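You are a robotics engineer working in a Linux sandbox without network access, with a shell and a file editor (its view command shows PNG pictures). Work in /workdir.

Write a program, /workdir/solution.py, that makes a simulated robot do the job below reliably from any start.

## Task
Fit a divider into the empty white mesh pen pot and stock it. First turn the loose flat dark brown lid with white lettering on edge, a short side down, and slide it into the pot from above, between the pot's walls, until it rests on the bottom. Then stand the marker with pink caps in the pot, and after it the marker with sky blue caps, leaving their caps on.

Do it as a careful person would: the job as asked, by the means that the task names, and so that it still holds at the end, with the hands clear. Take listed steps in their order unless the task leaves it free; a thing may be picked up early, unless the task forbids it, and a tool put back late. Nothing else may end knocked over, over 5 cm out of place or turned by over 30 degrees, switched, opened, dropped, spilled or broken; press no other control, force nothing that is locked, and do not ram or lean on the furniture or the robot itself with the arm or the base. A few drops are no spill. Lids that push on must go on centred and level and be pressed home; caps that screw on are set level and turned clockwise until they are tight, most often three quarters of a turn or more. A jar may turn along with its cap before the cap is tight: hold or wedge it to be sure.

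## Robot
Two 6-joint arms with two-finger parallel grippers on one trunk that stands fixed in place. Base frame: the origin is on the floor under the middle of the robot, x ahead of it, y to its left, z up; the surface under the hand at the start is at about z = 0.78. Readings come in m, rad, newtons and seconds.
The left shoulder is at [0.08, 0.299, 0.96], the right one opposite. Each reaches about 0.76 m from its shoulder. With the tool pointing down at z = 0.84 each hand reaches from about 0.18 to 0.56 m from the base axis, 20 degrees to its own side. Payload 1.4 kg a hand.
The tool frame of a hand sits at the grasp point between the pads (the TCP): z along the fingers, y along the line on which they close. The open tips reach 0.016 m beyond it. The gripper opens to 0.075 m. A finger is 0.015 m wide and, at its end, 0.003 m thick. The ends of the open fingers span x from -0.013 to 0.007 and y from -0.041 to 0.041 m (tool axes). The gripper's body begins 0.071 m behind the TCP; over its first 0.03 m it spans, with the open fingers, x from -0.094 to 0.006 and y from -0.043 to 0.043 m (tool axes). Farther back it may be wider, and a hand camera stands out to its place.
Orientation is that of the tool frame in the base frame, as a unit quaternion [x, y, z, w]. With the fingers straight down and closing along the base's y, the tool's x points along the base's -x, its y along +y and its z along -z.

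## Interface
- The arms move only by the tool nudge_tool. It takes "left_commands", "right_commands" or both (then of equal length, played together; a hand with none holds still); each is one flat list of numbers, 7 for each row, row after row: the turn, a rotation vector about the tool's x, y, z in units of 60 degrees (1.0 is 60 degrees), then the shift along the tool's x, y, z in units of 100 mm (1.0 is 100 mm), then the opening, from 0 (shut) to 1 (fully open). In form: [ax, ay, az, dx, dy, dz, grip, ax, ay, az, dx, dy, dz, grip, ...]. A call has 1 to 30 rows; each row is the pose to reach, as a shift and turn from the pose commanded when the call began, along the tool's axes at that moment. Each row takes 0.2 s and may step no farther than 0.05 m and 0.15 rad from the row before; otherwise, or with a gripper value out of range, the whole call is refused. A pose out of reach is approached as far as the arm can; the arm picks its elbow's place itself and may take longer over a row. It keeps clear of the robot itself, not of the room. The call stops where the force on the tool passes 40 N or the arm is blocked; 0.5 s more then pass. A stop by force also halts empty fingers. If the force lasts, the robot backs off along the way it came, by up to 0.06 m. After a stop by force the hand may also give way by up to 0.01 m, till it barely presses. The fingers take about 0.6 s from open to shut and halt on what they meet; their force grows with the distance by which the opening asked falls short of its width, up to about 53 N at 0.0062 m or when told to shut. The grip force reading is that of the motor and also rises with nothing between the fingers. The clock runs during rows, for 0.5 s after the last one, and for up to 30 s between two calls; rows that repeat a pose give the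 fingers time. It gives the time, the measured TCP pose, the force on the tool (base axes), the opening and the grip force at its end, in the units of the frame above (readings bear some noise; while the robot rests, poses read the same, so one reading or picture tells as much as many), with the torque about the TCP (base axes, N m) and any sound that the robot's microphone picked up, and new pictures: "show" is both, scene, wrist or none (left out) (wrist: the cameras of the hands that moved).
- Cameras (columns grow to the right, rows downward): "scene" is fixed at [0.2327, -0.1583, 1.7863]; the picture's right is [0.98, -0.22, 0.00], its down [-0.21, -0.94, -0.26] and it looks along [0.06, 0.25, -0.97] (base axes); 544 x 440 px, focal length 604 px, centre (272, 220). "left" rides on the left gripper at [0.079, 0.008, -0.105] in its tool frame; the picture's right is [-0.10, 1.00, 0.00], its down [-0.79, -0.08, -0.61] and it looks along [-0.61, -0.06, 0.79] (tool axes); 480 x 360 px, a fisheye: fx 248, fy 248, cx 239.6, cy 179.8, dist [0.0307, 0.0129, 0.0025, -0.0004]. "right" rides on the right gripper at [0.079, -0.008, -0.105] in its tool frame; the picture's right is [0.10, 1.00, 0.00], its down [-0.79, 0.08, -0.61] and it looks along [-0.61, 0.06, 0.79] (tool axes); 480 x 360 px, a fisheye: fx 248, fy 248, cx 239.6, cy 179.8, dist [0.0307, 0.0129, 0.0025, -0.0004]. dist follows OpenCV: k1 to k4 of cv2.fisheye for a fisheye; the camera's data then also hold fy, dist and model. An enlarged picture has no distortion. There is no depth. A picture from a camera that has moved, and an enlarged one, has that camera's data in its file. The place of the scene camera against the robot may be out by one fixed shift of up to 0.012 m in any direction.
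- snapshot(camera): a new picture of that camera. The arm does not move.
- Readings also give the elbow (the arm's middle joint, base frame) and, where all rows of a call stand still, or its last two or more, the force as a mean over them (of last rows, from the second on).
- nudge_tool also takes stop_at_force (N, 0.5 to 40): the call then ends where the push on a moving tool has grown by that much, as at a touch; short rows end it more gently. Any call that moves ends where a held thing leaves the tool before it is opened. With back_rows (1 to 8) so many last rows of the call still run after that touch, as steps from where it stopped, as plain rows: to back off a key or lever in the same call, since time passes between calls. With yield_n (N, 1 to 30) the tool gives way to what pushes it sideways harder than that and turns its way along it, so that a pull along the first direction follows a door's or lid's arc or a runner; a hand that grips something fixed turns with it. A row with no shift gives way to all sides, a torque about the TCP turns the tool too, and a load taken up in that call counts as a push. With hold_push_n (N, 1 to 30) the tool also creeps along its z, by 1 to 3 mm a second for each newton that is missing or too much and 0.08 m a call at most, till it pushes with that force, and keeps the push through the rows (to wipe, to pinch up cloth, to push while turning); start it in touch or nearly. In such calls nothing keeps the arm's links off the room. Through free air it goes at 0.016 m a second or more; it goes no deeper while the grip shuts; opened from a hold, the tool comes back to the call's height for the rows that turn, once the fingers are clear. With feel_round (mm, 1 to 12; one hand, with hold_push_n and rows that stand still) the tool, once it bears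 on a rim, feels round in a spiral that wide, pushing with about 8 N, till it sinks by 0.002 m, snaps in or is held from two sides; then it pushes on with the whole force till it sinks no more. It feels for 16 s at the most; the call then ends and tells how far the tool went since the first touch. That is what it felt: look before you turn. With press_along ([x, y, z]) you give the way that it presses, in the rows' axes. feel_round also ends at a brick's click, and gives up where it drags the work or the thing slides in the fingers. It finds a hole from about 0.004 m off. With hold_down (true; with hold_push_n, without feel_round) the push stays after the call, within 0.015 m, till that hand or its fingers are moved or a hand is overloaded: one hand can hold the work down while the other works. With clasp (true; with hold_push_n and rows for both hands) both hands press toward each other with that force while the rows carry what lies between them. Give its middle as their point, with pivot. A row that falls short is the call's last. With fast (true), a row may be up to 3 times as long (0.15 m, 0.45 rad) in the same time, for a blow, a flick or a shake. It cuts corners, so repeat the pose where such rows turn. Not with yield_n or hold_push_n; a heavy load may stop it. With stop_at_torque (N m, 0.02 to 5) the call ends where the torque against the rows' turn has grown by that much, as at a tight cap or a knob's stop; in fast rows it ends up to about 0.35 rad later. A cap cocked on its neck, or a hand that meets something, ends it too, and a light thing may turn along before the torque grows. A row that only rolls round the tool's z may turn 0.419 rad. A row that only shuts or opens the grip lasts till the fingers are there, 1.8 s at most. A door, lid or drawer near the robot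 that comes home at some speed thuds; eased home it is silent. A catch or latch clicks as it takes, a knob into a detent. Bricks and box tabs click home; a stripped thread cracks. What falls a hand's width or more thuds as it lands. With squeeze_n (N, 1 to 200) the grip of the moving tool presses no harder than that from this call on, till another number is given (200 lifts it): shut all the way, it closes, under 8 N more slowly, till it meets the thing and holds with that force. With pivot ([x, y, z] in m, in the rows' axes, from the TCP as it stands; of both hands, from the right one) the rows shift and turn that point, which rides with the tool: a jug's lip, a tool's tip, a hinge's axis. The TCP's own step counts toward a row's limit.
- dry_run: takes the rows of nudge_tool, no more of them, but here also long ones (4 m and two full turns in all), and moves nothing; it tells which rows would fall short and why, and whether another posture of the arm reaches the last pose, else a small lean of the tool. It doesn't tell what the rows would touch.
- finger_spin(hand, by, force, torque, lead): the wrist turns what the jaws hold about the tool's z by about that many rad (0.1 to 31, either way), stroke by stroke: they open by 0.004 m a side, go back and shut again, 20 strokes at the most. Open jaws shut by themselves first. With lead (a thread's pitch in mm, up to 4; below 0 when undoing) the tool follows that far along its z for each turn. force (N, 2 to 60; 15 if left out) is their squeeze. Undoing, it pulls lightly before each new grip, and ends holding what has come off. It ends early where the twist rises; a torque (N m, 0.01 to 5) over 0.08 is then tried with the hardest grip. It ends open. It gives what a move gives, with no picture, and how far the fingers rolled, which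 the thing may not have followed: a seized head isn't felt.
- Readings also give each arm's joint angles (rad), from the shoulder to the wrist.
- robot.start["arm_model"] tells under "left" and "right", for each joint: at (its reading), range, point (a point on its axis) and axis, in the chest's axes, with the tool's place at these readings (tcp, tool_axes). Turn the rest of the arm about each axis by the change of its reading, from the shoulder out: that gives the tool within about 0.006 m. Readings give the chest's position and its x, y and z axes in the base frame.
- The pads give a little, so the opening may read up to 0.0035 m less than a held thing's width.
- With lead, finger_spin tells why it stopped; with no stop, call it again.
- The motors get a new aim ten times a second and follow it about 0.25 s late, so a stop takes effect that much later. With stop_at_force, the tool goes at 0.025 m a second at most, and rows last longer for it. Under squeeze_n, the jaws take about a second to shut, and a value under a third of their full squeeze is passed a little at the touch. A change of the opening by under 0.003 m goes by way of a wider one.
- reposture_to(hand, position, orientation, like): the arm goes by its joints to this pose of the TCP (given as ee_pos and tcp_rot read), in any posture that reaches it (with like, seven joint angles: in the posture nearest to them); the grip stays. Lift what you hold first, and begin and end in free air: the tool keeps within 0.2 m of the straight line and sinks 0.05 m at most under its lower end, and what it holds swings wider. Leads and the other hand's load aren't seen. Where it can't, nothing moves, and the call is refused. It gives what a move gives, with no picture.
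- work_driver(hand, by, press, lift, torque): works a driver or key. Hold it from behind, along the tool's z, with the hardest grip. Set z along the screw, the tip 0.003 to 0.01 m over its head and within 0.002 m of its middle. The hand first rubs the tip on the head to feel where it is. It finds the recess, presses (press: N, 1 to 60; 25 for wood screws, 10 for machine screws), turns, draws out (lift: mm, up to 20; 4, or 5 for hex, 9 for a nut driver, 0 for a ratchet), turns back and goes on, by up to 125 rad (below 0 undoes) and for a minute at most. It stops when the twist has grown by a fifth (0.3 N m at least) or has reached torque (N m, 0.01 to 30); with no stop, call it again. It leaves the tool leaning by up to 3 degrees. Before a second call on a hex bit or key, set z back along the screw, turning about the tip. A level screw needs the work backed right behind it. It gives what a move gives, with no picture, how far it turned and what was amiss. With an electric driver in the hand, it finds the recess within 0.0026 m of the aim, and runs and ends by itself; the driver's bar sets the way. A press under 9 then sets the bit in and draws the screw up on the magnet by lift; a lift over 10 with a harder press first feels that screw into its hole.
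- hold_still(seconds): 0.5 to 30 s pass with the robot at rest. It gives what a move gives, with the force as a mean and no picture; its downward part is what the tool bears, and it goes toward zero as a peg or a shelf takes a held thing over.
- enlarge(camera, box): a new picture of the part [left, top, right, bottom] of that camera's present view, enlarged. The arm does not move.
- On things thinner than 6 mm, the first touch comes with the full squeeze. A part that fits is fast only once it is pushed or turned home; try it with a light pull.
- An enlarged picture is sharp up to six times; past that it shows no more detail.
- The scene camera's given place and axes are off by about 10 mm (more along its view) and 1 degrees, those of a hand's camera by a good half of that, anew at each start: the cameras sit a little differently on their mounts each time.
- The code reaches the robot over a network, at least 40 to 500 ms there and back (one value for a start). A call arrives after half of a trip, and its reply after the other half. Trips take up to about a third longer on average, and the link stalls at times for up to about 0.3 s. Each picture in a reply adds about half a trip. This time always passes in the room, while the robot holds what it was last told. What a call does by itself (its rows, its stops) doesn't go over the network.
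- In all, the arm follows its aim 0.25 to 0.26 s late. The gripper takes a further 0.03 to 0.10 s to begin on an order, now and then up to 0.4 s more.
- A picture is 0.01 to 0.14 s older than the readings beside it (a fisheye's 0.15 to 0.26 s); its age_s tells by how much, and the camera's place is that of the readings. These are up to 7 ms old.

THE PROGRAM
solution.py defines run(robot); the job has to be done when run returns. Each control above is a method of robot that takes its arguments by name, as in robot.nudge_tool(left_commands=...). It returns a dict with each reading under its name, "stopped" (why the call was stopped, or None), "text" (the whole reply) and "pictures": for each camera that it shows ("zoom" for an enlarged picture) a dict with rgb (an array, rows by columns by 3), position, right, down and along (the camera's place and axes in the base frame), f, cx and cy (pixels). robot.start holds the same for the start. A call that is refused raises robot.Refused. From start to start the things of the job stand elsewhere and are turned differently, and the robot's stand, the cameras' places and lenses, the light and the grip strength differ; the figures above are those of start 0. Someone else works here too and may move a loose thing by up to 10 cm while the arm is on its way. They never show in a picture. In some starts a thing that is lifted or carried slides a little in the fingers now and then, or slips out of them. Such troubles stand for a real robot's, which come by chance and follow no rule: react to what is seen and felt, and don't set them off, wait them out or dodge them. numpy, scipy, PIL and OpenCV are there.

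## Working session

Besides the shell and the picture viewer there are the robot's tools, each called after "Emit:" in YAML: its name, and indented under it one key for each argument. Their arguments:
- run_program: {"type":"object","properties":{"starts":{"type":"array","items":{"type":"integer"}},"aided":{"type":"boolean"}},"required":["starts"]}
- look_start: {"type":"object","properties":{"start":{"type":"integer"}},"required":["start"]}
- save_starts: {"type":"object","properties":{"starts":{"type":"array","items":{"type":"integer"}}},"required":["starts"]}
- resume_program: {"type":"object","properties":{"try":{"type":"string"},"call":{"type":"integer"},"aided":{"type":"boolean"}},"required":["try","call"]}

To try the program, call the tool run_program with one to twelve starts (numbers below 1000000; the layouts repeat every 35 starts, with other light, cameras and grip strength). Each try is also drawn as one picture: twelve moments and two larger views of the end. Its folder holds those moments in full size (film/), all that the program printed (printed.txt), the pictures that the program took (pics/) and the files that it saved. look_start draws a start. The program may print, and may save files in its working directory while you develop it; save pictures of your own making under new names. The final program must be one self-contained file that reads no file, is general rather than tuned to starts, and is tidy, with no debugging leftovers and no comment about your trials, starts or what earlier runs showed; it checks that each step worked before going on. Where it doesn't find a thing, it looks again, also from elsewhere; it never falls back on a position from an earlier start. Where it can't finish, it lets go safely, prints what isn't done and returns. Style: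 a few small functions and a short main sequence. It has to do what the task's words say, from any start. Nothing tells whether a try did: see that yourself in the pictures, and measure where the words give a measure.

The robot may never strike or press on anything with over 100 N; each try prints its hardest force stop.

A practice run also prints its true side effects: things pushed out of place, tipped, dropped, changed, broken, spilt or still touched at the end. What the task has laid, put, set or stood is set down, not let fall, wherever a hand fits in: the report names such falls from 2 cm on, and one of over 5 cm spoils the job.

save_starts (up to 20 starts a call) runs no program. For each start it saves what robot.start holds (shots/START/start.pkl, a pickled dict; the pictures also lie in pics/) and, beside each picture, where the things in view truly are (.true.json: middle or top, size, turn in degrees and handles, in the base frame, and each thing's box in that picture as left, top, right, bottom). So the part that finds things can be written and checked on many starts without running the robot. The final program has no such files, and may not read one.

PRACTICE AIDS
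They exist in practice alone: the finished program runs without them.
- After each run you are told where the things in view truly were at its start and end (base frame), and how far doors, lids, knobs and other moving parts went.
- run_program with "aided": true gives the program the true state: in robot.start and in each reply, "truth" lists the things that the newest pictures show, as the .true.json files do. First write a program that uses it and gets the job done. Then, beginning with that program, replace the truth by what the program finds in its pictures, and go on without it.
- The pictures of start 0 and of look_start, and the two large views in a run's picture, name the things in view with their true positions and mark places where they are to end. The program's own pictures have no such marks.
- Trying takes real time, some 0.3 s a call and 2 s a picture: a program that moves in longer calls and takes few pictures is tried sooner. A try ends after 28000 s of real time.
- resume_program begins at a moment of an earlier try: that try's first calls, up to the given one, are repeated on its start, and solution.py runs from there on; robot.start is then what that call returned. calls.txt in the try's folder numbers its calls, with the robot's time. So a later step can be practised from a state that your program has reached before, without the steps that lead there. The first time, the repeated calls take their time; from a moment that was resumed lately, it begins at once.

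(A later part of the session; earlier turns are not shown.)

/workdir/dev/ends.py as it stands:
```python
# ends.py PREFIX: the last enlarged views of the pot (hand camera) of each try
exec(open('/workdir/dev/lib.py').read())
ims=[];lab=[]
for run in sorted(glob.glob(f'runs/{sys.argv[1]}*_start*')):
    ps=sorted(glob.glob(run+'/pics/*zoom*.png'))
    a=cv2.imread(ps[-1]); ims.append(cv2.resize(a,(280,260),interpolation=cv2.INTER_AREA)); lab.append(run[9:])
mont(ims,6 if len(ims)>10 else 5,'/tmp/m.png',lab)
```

Emit:
run_program:
  starts: [5003,61234,92817,158906,207345,381260,455519,570032,663377,741108,806254,937715]

```text
start 5003: the program ran to its end; ended at 520 s after 207 calls; force stops 0; side effects: none; picture: runs/044_start5003/film.png
truly, at the start (base frame, m): brown ink pad lid middle [0.4, -0.2, 0.786], turned -90.0 degrees; pen pot top [0.428, -0.049, 0.784], turned 66.0 degrees; pink marker middle [0.37, 0.115, 0.787], turned 0.0 degrees; sky blue marker middle [0.46, 0.135, 0.787], turned 0.0 degrees; pink brush tip cap middle [0.37, 0.162, 0.787], turned 0.0 degrees; pink fine tip cap middle [0.37, 0.038, 0.787], turned 180.0 degrees; pen pot middle [0.428, -0.049, 0.829], turned 66.0 degrees; sky blue fine tip cap middle [0.46, 0.058, 0.787], turned 180.0 degrees; sky blue brush tip cap middle [0.46, 0.182, 0.787], turned 0.0 degrees; dark green fine tip cap middle [0.609, 0.222, 0.787], turned 54.0 degrees; turtle card strip middle [0.642, 0.025, 0.784]; white card panel middle [0.598, -0.295, 0.78]; light green marker middle [0.626, -0.096, 0.79], turned 157.0 degrees; grid paper pad middle [0.646, -0.008, 0.782], turned -92.0 degrees; dark green marker middle [0.671, 0.178, 0.787], turned -126.0 degrees; light green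 fine tip cap middle [0.692, 0.203, 0.787], turned 61.0 degrees
truly, at the end (base frame, m): brown ink pad lid middle [0.429, -0.048, 0.831], turned -137.0 degrees; pen pot top [0.429, -0.048, 0.784], turned 66.0 degrees; pink marker middle [0.455, -0.061, 0.875], turned -132.0 degrees; sky blue marker middle [0.433, -0.076, 0.876], turned -131.0 degrees; pencil middle [0.35, 0.6, 0.784], turned -90.0 degrees; pencil middle [0.4, 0.6, 0.784], turned -90.0 degrees; dotted embossing plate middle [0.575, -0.575, 0.783], turned -88.0 degrees; green card strip middle [0.59, -0.41, 0.78]; stamp scrubber middle [0.575, 0.44, 0.786], turned -88.0 degrees; sky blue brush tip cap middle [0.445, -0.084, 0.92], turned -131.0 degrees
truly, parts that move: spray button slides from 0 (shut) to 6 (open) mm: -0 at the start, -0 to -0 on the way, -0 at the end; square punch ram slides from 0 (shut) to 8 (open) mm: -0 at the start, -0 to -0 on the way, -0 at the end
done

start 61234: the program ran to its end; ended at 449 s after 207 calls; force stops 0; side effects: none; picture: runs/044_start61234/film.png
truly, at the start (base frame, m): brown ink pad lid middle [0.4, -0.1, 0.786], turned -90.0 degrees; pen pot top [0.443, 0.038, 0.784], turned 101.0 degrees; pink marker middle [0.37, 0.215, 0.787], turned 0.0 degrees; sky blue marker middle [0.46, 0.235, 0.787], turned 0.0 degrees; pink brush tip cap middle [0.37, 0.262, 0.787], turned 0.0 degrees; pink fine tip cap middle [0.37, 0.138, 0.787], turned 180.0 degrees; sky blue brush tip cap middle [0.46, 0.282, 0.787], turned 0.0 degrees; sky blue fine tip cap middle [0.46, 0.158, 0.787], turned 180.0 degrees; pen pot middle [0.443, 0.038, 0.829], turned 101.0 degrees; dotted embossing plate middle [0.575, -0.475, 0.783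], turned -88.0 degrees; dark green fine tip cap middle [0.609, 0.322, 0.787], turned 54.0 degrees; green card strip middle [0.59, -0.31, 0.78]; turtle card strip middle [0.642, 0.125, 0.784]; dark green marker middle [0.672, 0.278, 0.787], turned -126.0 degrees; grid paper pad middle [0.646, 0.092, 0.782], turned -92.0 degrees; light green marker middle [0.626, 0.004, 0.79], turned 157.0 degrees
truly, at the end (base frame, m): brown ink pad lid middle [0.444, 0.034, 0.831], turned -141.0 degrees; pen pot top [0.446, 0.036, 0.784], turned 103.0 degrees; pink marker middle [0.469, 0.022, 0.872], turned -128.0 degrees; sky blue marker middle [0.444, 0.009, 0.876], turned -127.0 degrees; dotted embossing plate middle [0.575, -0.475, 0.783], turned -88.0 degrees; green card strip middle [0.59, -0.31, 0.78]
truly, parts that move: spray button slides from 0 (shut) to 6 (open) mm: -0 at the start, -0 to -0 on the way, -0 at the end; square punch ram slides from 0 (shut) to 8 (open) mm: -0 at the start, -0 to -0 on the way, -0 at the end
done

start 92817: the program ran to its end; ended at 452 s after 202 calls; force stops 0; side effects: none; picture: runs/044_start92817/film.png
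truly, at the start (base frame, m): brown ink pad lid middle [0.45, -0.1, 0.786], turned -90.0 degrees; pen pot top [0.481, 0.041, 0.784], turned 36.0 degrees; pink marker middle [0.42, 0.215, 0.787], turned 0.0 degrees; sky blue marker middle [0.51, 0.235, 0.787], turned 0.0 degrees; pink fine tip cap middle [0.42, 0.138, 0.787], turned 180.0 degrees; pink brush tip cap middle [0.42, 0.262, 0.787], turned 0.0 degrees; sky blue fine tip cap middle [0.51, 0.158, 0.787], turned 180.0 degrees; pen pot middle [0.481, 0.041, 0.829], turned 36.0 degrees; sky blue brush tip cap middle [0.51, 0.282, 0.787], turned 0.0 degrees; dotted embossing plate middle [0.625, -0.475, 0.783], turned -88.0 degrees; dark green fine tip cap middle [0.659, 0.322, 0.787], turned 54.0 degrees; turtle card strip middle [0.692, 0.125, 0.784]; green card strip middle [0.64, -0.31, 0.78]; grid paper pad middle [0.696, 0.092, 0.782], turned -92.0 degrees; dark green marker middle [0.722, 0.278, 0.787], turned -126.0 degrees; light green marker middle [0.676, 0.004, 0.79], turned 157.0 degrees
truly, at the end (base frame, m): brown ink pad lid middle [0.483, 0.039, 0.831], turned -146.0 degrees; pen pot top [0.483, 0.039, 0.784], turned 36.0 degrees; pink marker middle [0.507, 0.028, 0.872], turned -133.0 degrees; sky blue marker middle [0.484, 0.012, 0.874], turned -123.0 degrees
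truly, parts that move: spray button slides from 0 (shut) to 6 (open) mm: -0 at the start, -0 to -0 on the way, -0 at the end; square punch ram slides from 0 (shut) to 8 (open) mm: -0 at the start, -0 to -0 on the way, -0 at the end; square punch lever turns from 0 (shut) to 20 (open) degrees: -0 at the start, -0 to -0 on the way, -0 at the end
done

start 158906: the program ran to its end; ended at 469 s after 203 calls; force stops 0; side effects: none; picture: runs/044_start158906/film.png
truly, at the start (base frame, m): brown ink pad lid middle [0.4, -0.15, 0.786], turned -90.0 degrees; pen pot top [0.43, -0.004, 0.784], turned -120.0 degrees; pink marker middle [0.37, 0.165, 0.787], turned 0.0 degrees; sky blue marker middle [0.46, 0.185, 0.787], turned 0.0 degrees; pink brush tip cap middle [0.37, 0.212, 0.787], turned 0.0 degrees; pink fine tip cap middle [0.37, 0.088, 0.787], turned 180.0 degrees; sky blue fine tip cap middle [0.46, 0.108, 0.787], turned 180.0 degrees; sky blue brush tip cap middle [0.46, 0.232, 0.787], turned 0.0 degrees; pen pot middle [0.43, -0.004, 0.829], turned -120.0 degrees; dotted embossing plate middle [0.575, -0.525, 0.783], turned -88.0 degrees; green card strip middle [0.59, -0.36, 0.78]; dark green fine tip cap middle [0.609, 0.272, 0.787], turned 54.0 degrees; white card panel middle [0.598, -0.245, 0.78]; turtle card strip middle [0.642, 0.075, 0.784]; dark green marker middle [0.671, 0.228, 0.787], turned -126.0 degrees; grid paper pad middle [0.646, 0.042, 0.782], turned -92.0 degrees
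truly, at the end (base frame, m): brown ink pad lid middle [0.432, -0.009, 0.831], turned -140.0 degrees; pen pot top [0.434, -0.008, 0.784], turned -122.0 degrees; pink marker middle [0.458, -0.022, 0.874], turned -132.0 degrees; sky blue marker middle [0.434, -0.036, 0.876], turned -128.0 degrees; dotted embossing plate middle [0.575, -0.525, 0.783], turned -88.0 degrees; stamp scrubber middle [0.575, 0.49, 0.786], turned -88.0 degrees; green card strip middle [0.59, -0.36, 0.78]
truly, parts that move: spray button slides from 0 (shut) to 6 (open) mm: -0 at the start, -0 to -0 on the way, -0 at the end; square punch ram slides from 0 (shut) to 8 (open) mm: -0 at the start, -0 to -0 on the way, -0 at the end
done

start 207345: the program ran to its end; ended at 474 s after 218 calls; force stops 0; side effects: none; picture: runs/044_start207345/film.png
truly, at the start (base frame, m): brown ink pad lid middle [0.4, -0.15, 0.786], turned -90.0 degrees; pen pot top [0.419, -0.007, 0.784], turned 13.0 degrees; pink marker middle [0.37, 0.165, 0.787], turned 0.0 degrees; sky blue marker middle [0.46, 0.185, 0.787], turned 0.0 degrees; pink fine tip cap middle [0.37, 0.088, 0.787], turned 180.0 degrees; pink brush tip cap middle [0.37, 0.212, 0.787], turned 0.0 degrees; pen pot middle [0.419, -0.007, 0.829], turned 13.0 degrees; sky blue fine tip cap middle [0.46, 0.108, 0.787], turned 180.0 degrees; sky blue brush tip cap middle [0.46, 0.232, 0.787], turned 0.0 degrees; white card panel middle [0.598, -0.245, 0.78]; light green marker middle [0.626, -0.046, 0.79], turned 157.0 degrees; dark green fine tip cap middle [0.609, 0.272, 0.787], turned 54.0 degrees; turtle card strip middle [0.642, 0.075, 0.784]; grid paper pad middle [0.646, 0.042, 0.782], turned -92.0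 degrees; dark green marker middle [0.672, 0.228, 0.787], turned -126.0 degrees; green card strip middle [0.59, -0.36, 0.78]
truly, at the end (base frame, m): brown ink pad lid middle [0.418, -0.008, 0.831], turned -140.0 degrees; pen pot top [0.42, -0.007, 0.784], turned 14.0 degrees; pink marker middle [0.443, -0.021, 0.874], turned -130.0 degrees; sky blue marker middle [0.419, -0.034, 0.876], turned -134.0 degrees; pencil middle [0.4, 0.65, 0.784], turned -90.0 degrees; stamp scrubber middle [0.575, 0.49, 0.786], turned -88.0 degrees; dotted embossing plate middle [0.575, -0.525, 0.783], turned -88.0 degrees; green card strip middle [0.59, -0.36, 0.78]; sky blue brush tip cap middle [0.429, -0.044, 0.92], turned -134.0 degrees; pink brush tip cap middle [0.449, -0.039, 0.916], turned -130.0 degrees
truly, parts that move: spray button slides from 0 (shut) to 6 (open) mm: -0 at the start, -0 to -0 on the way, -0 at the end; square punch ram slides from 0 (shut) to 8 (open) mm: -0 at the start, -0 to -0 on the way, -0 at the end
done

start 381260: the program ran to its end; ended at 479 s after 203 calls; force stops 0; side effects: none; picture: runs/044_start381260/film.png
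truly, at the start (base frame, m): brown ink pad lid middle [0.4, -0.15, 0.786], turned -90.0 degrees; pen pot top [0.419, -0.007, 0.784], turned 13.0 degrees; pink marker middle [0.37, 0.165, 0.787], turned 0.0 degrees; sky blue marker middle [0.46, 0.185, 0.787], turned 0.0 degrees; pink brush tip cap middle [0.37, 0.212, 0.787], turned 0.0 degrees; pen pot middle [0.419, -0.007, 0.829], turned 13.0 degrees; sky blue brush tip cap middle [0.46, 0.232, 0.787], turned 0.0 degrees; pink fine tip cap middle [0.37, 0.088, 0.787], turned 180.0 degrees; sky blue fine tip cap middle [0.46, 0.108, 0.787], turned 180.0 degrees; dark green fine tip cap middle [0.609, 0.272, 0.787], turned 54.0 degrees; white card panel middle [0.598, -0.245, 0.78]; light green marker middle [0.626, -0.046, 0.79], turned 157.0 degrees; dark green marker middle [0.672, 0.228, 0.787], turned -126.0 degrees; turtle card strip middle [0.642, 0.075, 0.784]; stamp scrubber middle [0.575, 0.49, 0.786], turned -88.0 degrees; light green fine tip cap middle [0.692, 0.253, 0.787], turned 61.0 degrees
truly, at the end (base frame, m): brown ink pad lid middle [0.42, -0.01, 0.831], turned -146.0 degrees; pen pot top [0.421, -0.009, 0.784], turned 12.0 degrees; pink marker middle [0.443, -0.026, 0.874], turned -128.0 degrees; sky blue marker middle [0.417, -0.036, 0.876], turned -133.0 degrees; dotted embossing plate middle [0.575, -0.525, 0.783], turned -88.0 degrees; stamp scrubber middle [0.575, 0.49, 0.786], turned -88.0 degrees; green card strip middle [0.59, -0.36, 0.78]
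truly, parts that move: spray button slides from 0 (shut) to 6 (open) mm: -0 at the start, -0 to -0 on the way, -0 at the end; square punch ram slides from 0 (shut) to 8 (open) mm: -0 at the start, -0 to -0 on the way, -0 at the end
done

start 455519: the program ran to its end; ended at 440 s after 205 calls; force stops 0; side effects: none; picture: runs/044_start455519/film.png
truly, at the start (base frame, m): brown ink pad lid middle [0.45, -0.2, 0.786], turned -90.0 degrees; pen pot top [0.466, -0.065, 0.784], turned 17.0 degrees; pink marker middle [0.42, 0.115, 0.787], turned 0.0 degrees; sky blue marker middle [0.51, 0.135, 0.787], turned 0.0 degrees; pink fine tip cap middle [0.42, 0.038, 0.787], turned 180.0 degrees; pink brush tip cap middle [0.42, 0.162, 0.787], turned 0.0 degrees; pen pot middle [0.466, -0.065, 0.829], turned 17.0 degrees; sky blue fine tip cap middle [0.51, 0.058, 0.787], turned 180.0 degrees; sky blue brush tip cap middle [0.51, 0.182, 0.787], turned 0.0 degrees; dark green fine tip cap middle [0.659, 0.222, 0.787], turned 54.0 degrees; dotted embossing plate middle [0.625, -0.575, 0.783], turned -88.0 degrees; green card strip middle [0.64, -0.41, 0.78]; turtle card strip middle [0.692, 0.025, 0.784]; grid paper pad middle [0.696, -0.008, 0.782], turned -92.0 degrees; light green marker middle [0.676, -0.096, 0.79], turned 157.0 degrees
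truly, at the end (base frame, m): brown ink pad lid middle [0.466, -0.066, 0.831], turned -152.0 degrees; pen pot top [0.467, -0.065, 0.784], turned 15.0 degrees; pink marker middle [0.487, -0.084, 0.874], turned -132.0 degrees; sky blue marker middle [0.46, -0.092, 0.876], turned -135.0 degrees; pencil middle [0.45, 0.6, 0.784], turned -90.0 degrees; sky blue brush tip cap middle [0.469, -0.104, 0.92], turned -135.0 degrees; pink brush tip cap middle [0.49, -0.102, 0.917], turned -132.0 degrees; stamp scrubber middle [0.625, 0.44, 0.786], turned -88.0 degrees; green card strip middle [0.64, -0.41, 0.78]
truly, parts that move: spray button slides from 0 (shut) to 6 (open) mm: -0 at the start, -0 to -0 on the way, -0 at the end; square punch ram slides from 0 (shut) to 8 (open) mm: -0 at the start, -0 to -0 on the way, -0 at the end; square punch lever turns from 0 (shut) to 20 (open) degrees: -0 at the start, -0 to -0 on the way, -0 at the end
done

start 570032: the program ran to its end; ended at 502 s after 218 calls; force stops 0; side effects: none; picture: runs/044_start570032/film.png
truly, at the start (base frame, m): brown ink pad lid middle [0.35, -0.15, 0.786], turned -90.0 degrees; pen pot top [0.402, -0.016, 0.784], turned -55.0 degrees; pink marker middle [0.32, 0.165, 0.787], turned 0.0 degrees; sky blue marker middle [0.41, 0.185, 0.787], turned 0.0 degrees; pink fine tip cap middle [0.32, 0.088, 0.787], turned 180.0 degrees; pink brush tip cap middle [0.32, 0.212, 0.787], turned 0.0 degrees; sky blue fine tip cap middle [0.41, 0.108, 0.787], turned 180.0 degrees; sky blue brush tip cap middle [0.41, 0.232, 0.787], turned 0.0 degrees; pen pot middle [0.402, -0.016, 0.829], turned -55.0 degrees; dotted embossing plate middle [0.525, -0.525, 0.783],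 turned -88.0 degrees; green card strip middle [0.54, -0.36, 0.78]; dark green fine tip cap middle [0.559, 0.272, 0.787], turned 54.0 degrees; turtle card strip middle [0.592, 0.075, 0.784]; grid paper pad middle [0.596, 0.042, 0.782], turned -92.0 degrees; dark green marker middle [0.621, 0.228, 0.787], turned -126.0 degrees; light green marker middle [0.576, -0.046, 0.79], turned 157.0 degrees
truly, at the end (base frame, m): brown ink pad lid middle [0.403, -0.019, 0.831], turned -139.0 degrees; pen pot top [0.406, -0.017, 0.784], turned -54.0 degrees; pink marker middle [0.429, -0.03, 0.872], turned -135.0 degrees; sky blue marker middle [0.407, -0.045, 0.876], turned -136.0 degrees; dotted embossing plate middle [0.525, -0.525, 0.783], turned -88.0 degrees; stamp scrubber middle [0.525, 0.49, 0.786], turned -88.0 degrees; green card strip middle [0.54, -0.36, 0.78]; dark green fine tip cap middle [0.559, 0.272, 0.787], turned 54.0 degrees; white card panel middle [0.548, -0.245, 0.78]; sky blue brush tip cap middle [0.418, -0.053, 0.921], turned -136.0 degrees; pink brush tip cap middle [0.437, -0.049, 0.914], turned -135.0 degrees
truly, parts that move: spray button slides from 0 (shut) to 6 (open) mm: -0 at the start, -0 to -0 on the way, -0 at the end; square punch ram slides from 0 (shut) to 8 (open) mm: -0 at the start, -0 to -0 on the way, -0 at the end
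done

start 663377: the program ran to its end; ended at 447 s after 202 calls; force stops 0; side effects: none; picture: runs/044_start663377/film.png
truly, at the start (base frame, m): brown ink pad lid middle [0.35, -0.15, 0.786], turned -90.0 degrees; pen pot top [0.402, -0.016, 0.784], turned -55.0 degrees; pink marker middle [0.32, 0.165, 0.787], turned 0.0 degrees; sky blue marker middle [0.41, 0.185, 0.787], turned 0.0 degrees; pink brush tip cap middle [0.32, 0.212, 0.787], turned 0.0 degrees; sky blue brush tip cap middle [0.41, 0.232, 0.787], turned 0.0 degrees; pink fine tip cap middle [0.32, 0.088, 0.787], turned 180.0 degrees; sky blue fine tip cap middle [0.41, 0.108, 0.787], turned 180.0 degrees; pen pot middle [0.402, -0.016, 0.829], turned -55.0 degrees; dark green fine tip cap middle [0.559, 0.272, 0.787], turned 54.0 degrees; dotted embossing plate middle [0.525, -0.525, 0.783], turned -88.0 degrees; dark green marker middle [0.621, 0.228, 0.787], turned -126.0 degrees; green card strip middle [0.54, -0.36, 0.78]; turtle card strip middle [0.592, 0.075, 0.784]; light green fine tip cap middle [0.642, 0.253, 0.787], turned 61.0 degrees; grid paper pad middle [0.596, 0.042, 0.782], turned -92.0 degrees
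truly, at the end (base frame, m): brown ink pad lid middle [0.405, -0.019, 0.831], turned -140.0 degrees; pen pot top [0.405, -0.019, 0.784], turned -54.0 degrees; pink marker middle [0.429, -0.03, 0.871], turned -133.0 degrees; sky blue marker middle [0.408, -0.047, 0.876], turned -131.0 degrees; dotted embossing plate middle [0.525, -0.525, 0.783], turned -88.0 degrees; stamp scrubber middle [0.525, 0.49, 0.786], turned -88.0 degrees; green card strip middle [0.54, -0.36, 0.78]; dark green fine tip cap middle [0.559, 0.272, 0.787], turned 54.0 degrees; white card panel middle [0.548, -0.245, 0.78]; sky blue brush tip cap middle [0.421, -0.054, 0.92], turned -131.0 degrees
truly, parts that move: spray button slides from 0 (shut) to 6 (open) mm: -0 at the start, -0 to -0 on the way, -0 at the end; square punch ram slides from 0 (shut) to 8 (open) mm: -0 at the start, -0 to -0 on the way, -0 at the end
done

start 741108: the program ran to its end; ended at 461 s after 205 calls; force stops 0; side effects: none; picture: runs/044_start741108/film.png
truly, at the start (base frame, m): brown ink pad lid middle [0.45, -0.2, 0.786], turned -90.0 degrees; pen pot top [0.493, -0.062, 0.784], turned -48.0 degrees; pink marker middle [0.42, 0.115, 0.787], turned 0.0 degrees; sky blue marker middle [0.51, 0.135, 0.787], turned 0.0 degrees; pink brush tip cap middle [0.42, 0.162, 0.787], turned 0.0 degrees; pink fine tip cap middle [0.42, 0.038, 0.787], turned 180.0 degrees; sky blue brush tip cap middle [0.51, 0.182, 0.787], turned 0.0 degrees; sky blue fine tip cap middle [0.51, 0.058, 0.787], turned 180.0 degrees; pen pot middle [0.493, -0.062, 0.829], turned -48.0 degrees; dark green fine tip cap middle [0.659, 0.222, 0.787], turned 54.0 degrees; turtle card strip middle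 [0.692, 0.025, 0.784]; dark green marker middle [0.722, 0.178, 0.787], turned -126.0 degrees; dotted embossing plate middle [0.625, -0.575, 0.783], turned -88.0 degrees; green card strip middle [0.64, -0.41, 0.78]
truly, at the end (base frame, m): brown ink pad lid middle [0.492, -0.065, 0.831], turned -155.0 degrees; pen pot top [0.494, -0.065, 0.784], turned -45.0 degrees; pink marker middle [0.511, -0.083, 0.871], turned -124.0 degrees; sky blue marker middle [0.469, -0.068, 0.878], turned -132.0 degrees; pink brush tip cap middle [0.513, -0.105, 0.913], turned -124.0 degrees; sky blue brush tip cap middle [0.469, -0.068, 0.925], turned -132.0 degrees; green card strip middle [0.64, -0.41, 0.78]
truly, parts that move: spray button slides from 0 (shut) to 6 (open) mm: -0 at the start, -0 to -0 on the way, -0 at the end; square punch ram slides from 0 (shut) to 8 (open) mm: -0 at the start, -0 to -0 on the way, -0 at the end
done

start 806254: the program ran to its end; ended at 433 s after 208 calls; force stops 0; side effects: none; picture: runs/044_start806254/film.png
truly, at the start (base frame, m): brown ink pad lid middle [0.45, -0.2, 0.786], turned -90.0 degrees; pen pot top [0.466, -0.065, 0.784], turned 17.0 degrees; pink marker middle [0.42, 0.115, 0.787], turned 0.0 degrees; sky blue marker middle [0.51, 0.135, 0.787], turned 0.0 degrees; pink brush tip cap middle [0.42, 0.162, 0.787], turned 0.0 degrees; pink fine tip cap middle [0.42, 0.038, 0.787], turned 180.0 degrees; sky blue brush tip cap middle [0.51, 0.182, 0.787], turned 0.0 degrees; sky blue fine tip cap middle [0.51, 0.058, 0.787], turned 180.0 degrees; pen pot middle [0.466, -0.065, 0.829], turned 17.0 degrees; dark green fine tip cap middle [0.659, 0.222, 0.787], turned 54.0 degrees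; turtle card strip middle [0.692, 0.025, 0.784]
truly, at the end (base frame, m): brown ink pad lid middle [0.471, -0.064, 0.831], turned 34.0 degrees; pen pot top [0.468, -0.066, 0.784], turned 18.0 degrees; pink marker middle [0.495, -0.062, 0.878], turned -132.0 degrees; sky blue marker middle [0.476, -0.092, 0.873], turned -143.0 degrees; stamp scrubber middle [0.625, 0.44, 0.786], turned -88.0 degrees; sky blue brush tip cap middle [0.492, -0.104, 0.915], turned -143.0 degrees
truly, parts that move: spray button slides from 0 (shut) to 6 (open) mm: -0 at the start, -0 to -0 on the way, -0 at the end; square punch ram slides from 0 (shut) to 8 (open) mm: -0 at the start, -0 to -0 on the way, -0 at the end
done

start 937715: the program ran to its end; ended at 460 s after 204 calls; force stops 0; side effects: none; picture: runs/044_start937715/film.png
truly, at the start (base frame, m): brown ink pad lid middle [0.4, -0.15, 0.786], turned -90.0 degrees; pen pot top [0.424, -0.011, 0.784], turned 38.0 degrees; pink marker middle [0.37, 0.165, 0.787], turned 0.0 degrees; sky blue marker middle [0.46, 0.185, 0.787], turned 0.0 degrees; pink fine tip cap middle [0.37, 0.088, 0.787], turned 180.0 degrees; pink brush tip cap middle [0.37, 0.212, 0.787], turned 0.0 degrees; sky blue fine tip cap middle [0.46, 0.108, 0.787], turned 180.0 degrees; pen pot middle [0.424, -0.011, 0.829], turned 38.0 degrees; sky blue brush tip cap middle [0.46, 0.232, 0.787], turned 0.0 degrees; dotted embossing plate middle [0.575, -0.525, 0.783], turned -88.0 degrees; green card strip middle [0.59, -0.36, 0.78]; dark green fine tip cap middle [0.609, 0.272, 0.787], turned 54.0 degrees; turtle card strip middle [0.642, 0.075, 0.784]; grid paper pad middle [0.646, 0.042, 0.782], turned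 -92.0 degrees; dark green marker middle [0.672, 0.228, 0.787], turned -126.0 degrees; light green marker middle [0.626, -0.046, 0.79], turned 157.0 degrees
truly, at the end (base frame, m): brown ink pad lid middle [0.424, -0.011, 0.831], turned -145.0 degrees; pen pot top [0.425, -0.01, 0.784], turned 38.0 degrees; pink marker middle [0.447, -0.026, 0.873], turned -133.0 degrees; sky blue marker middle [0.422, -0.037, 0.876], turned -136.0 degrees; pencil middle [0.35, 0.65, 0.784], turned -90.0 degrees; pencil middle [0.4, 0.65, 0.784], turned -90.0 degrees; stamp scrubber middle [0.575, 0.49, 0.786], turned -88.0 degrees; dotted embossing plate middle [0.575, -0.525, 0.783], turned -88.0 degrees; green card strip middle [0.59, -0.36, 0.78]; sky blue brush tip cap middle [0.433, -0.047, 0.92], turned -136.0 degrees; pink brush tip cap middle [0.452, -0.045, 0.915], turned -133.0 degrees
truly, parts that move: spray button slides from 0 (shut) to 6 (open) mm: -0 at the start, -0 to -0 on the way, -0 at the end; square punch ram slides from 0 (shut) to 8 (open) mm: -0 at the start, -0 to -0 on the way, -0 at the end
done
```

```bash
cd /workdir && python dev/ends.py 044 && md5sum solution.py runs/044_start5003/solution.py && grep -c -E 'pickle|truth|open\(|practice' solution.py
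```

```text
2cbf8d65583b1bef273408c3a4a97328  solution.py
2cbf8d65583b1bef273408c3a4a97328  runs/044_start5003/solution.py
0
```

View /tmp/m.png

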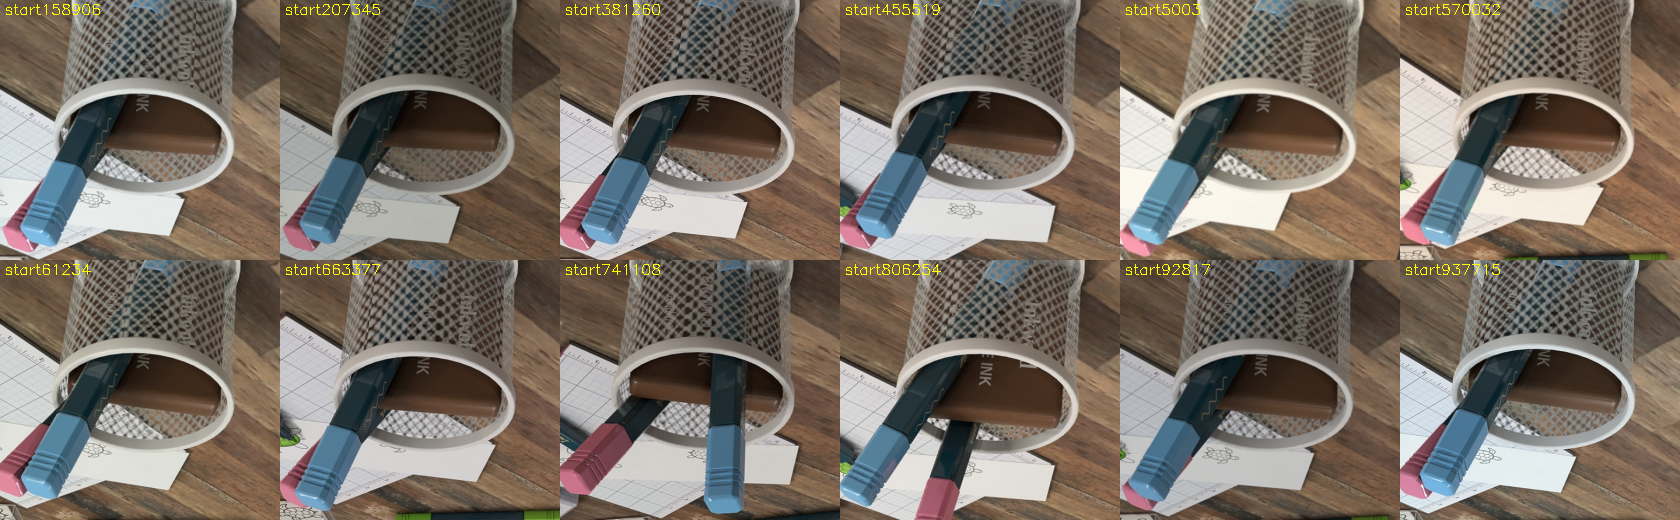

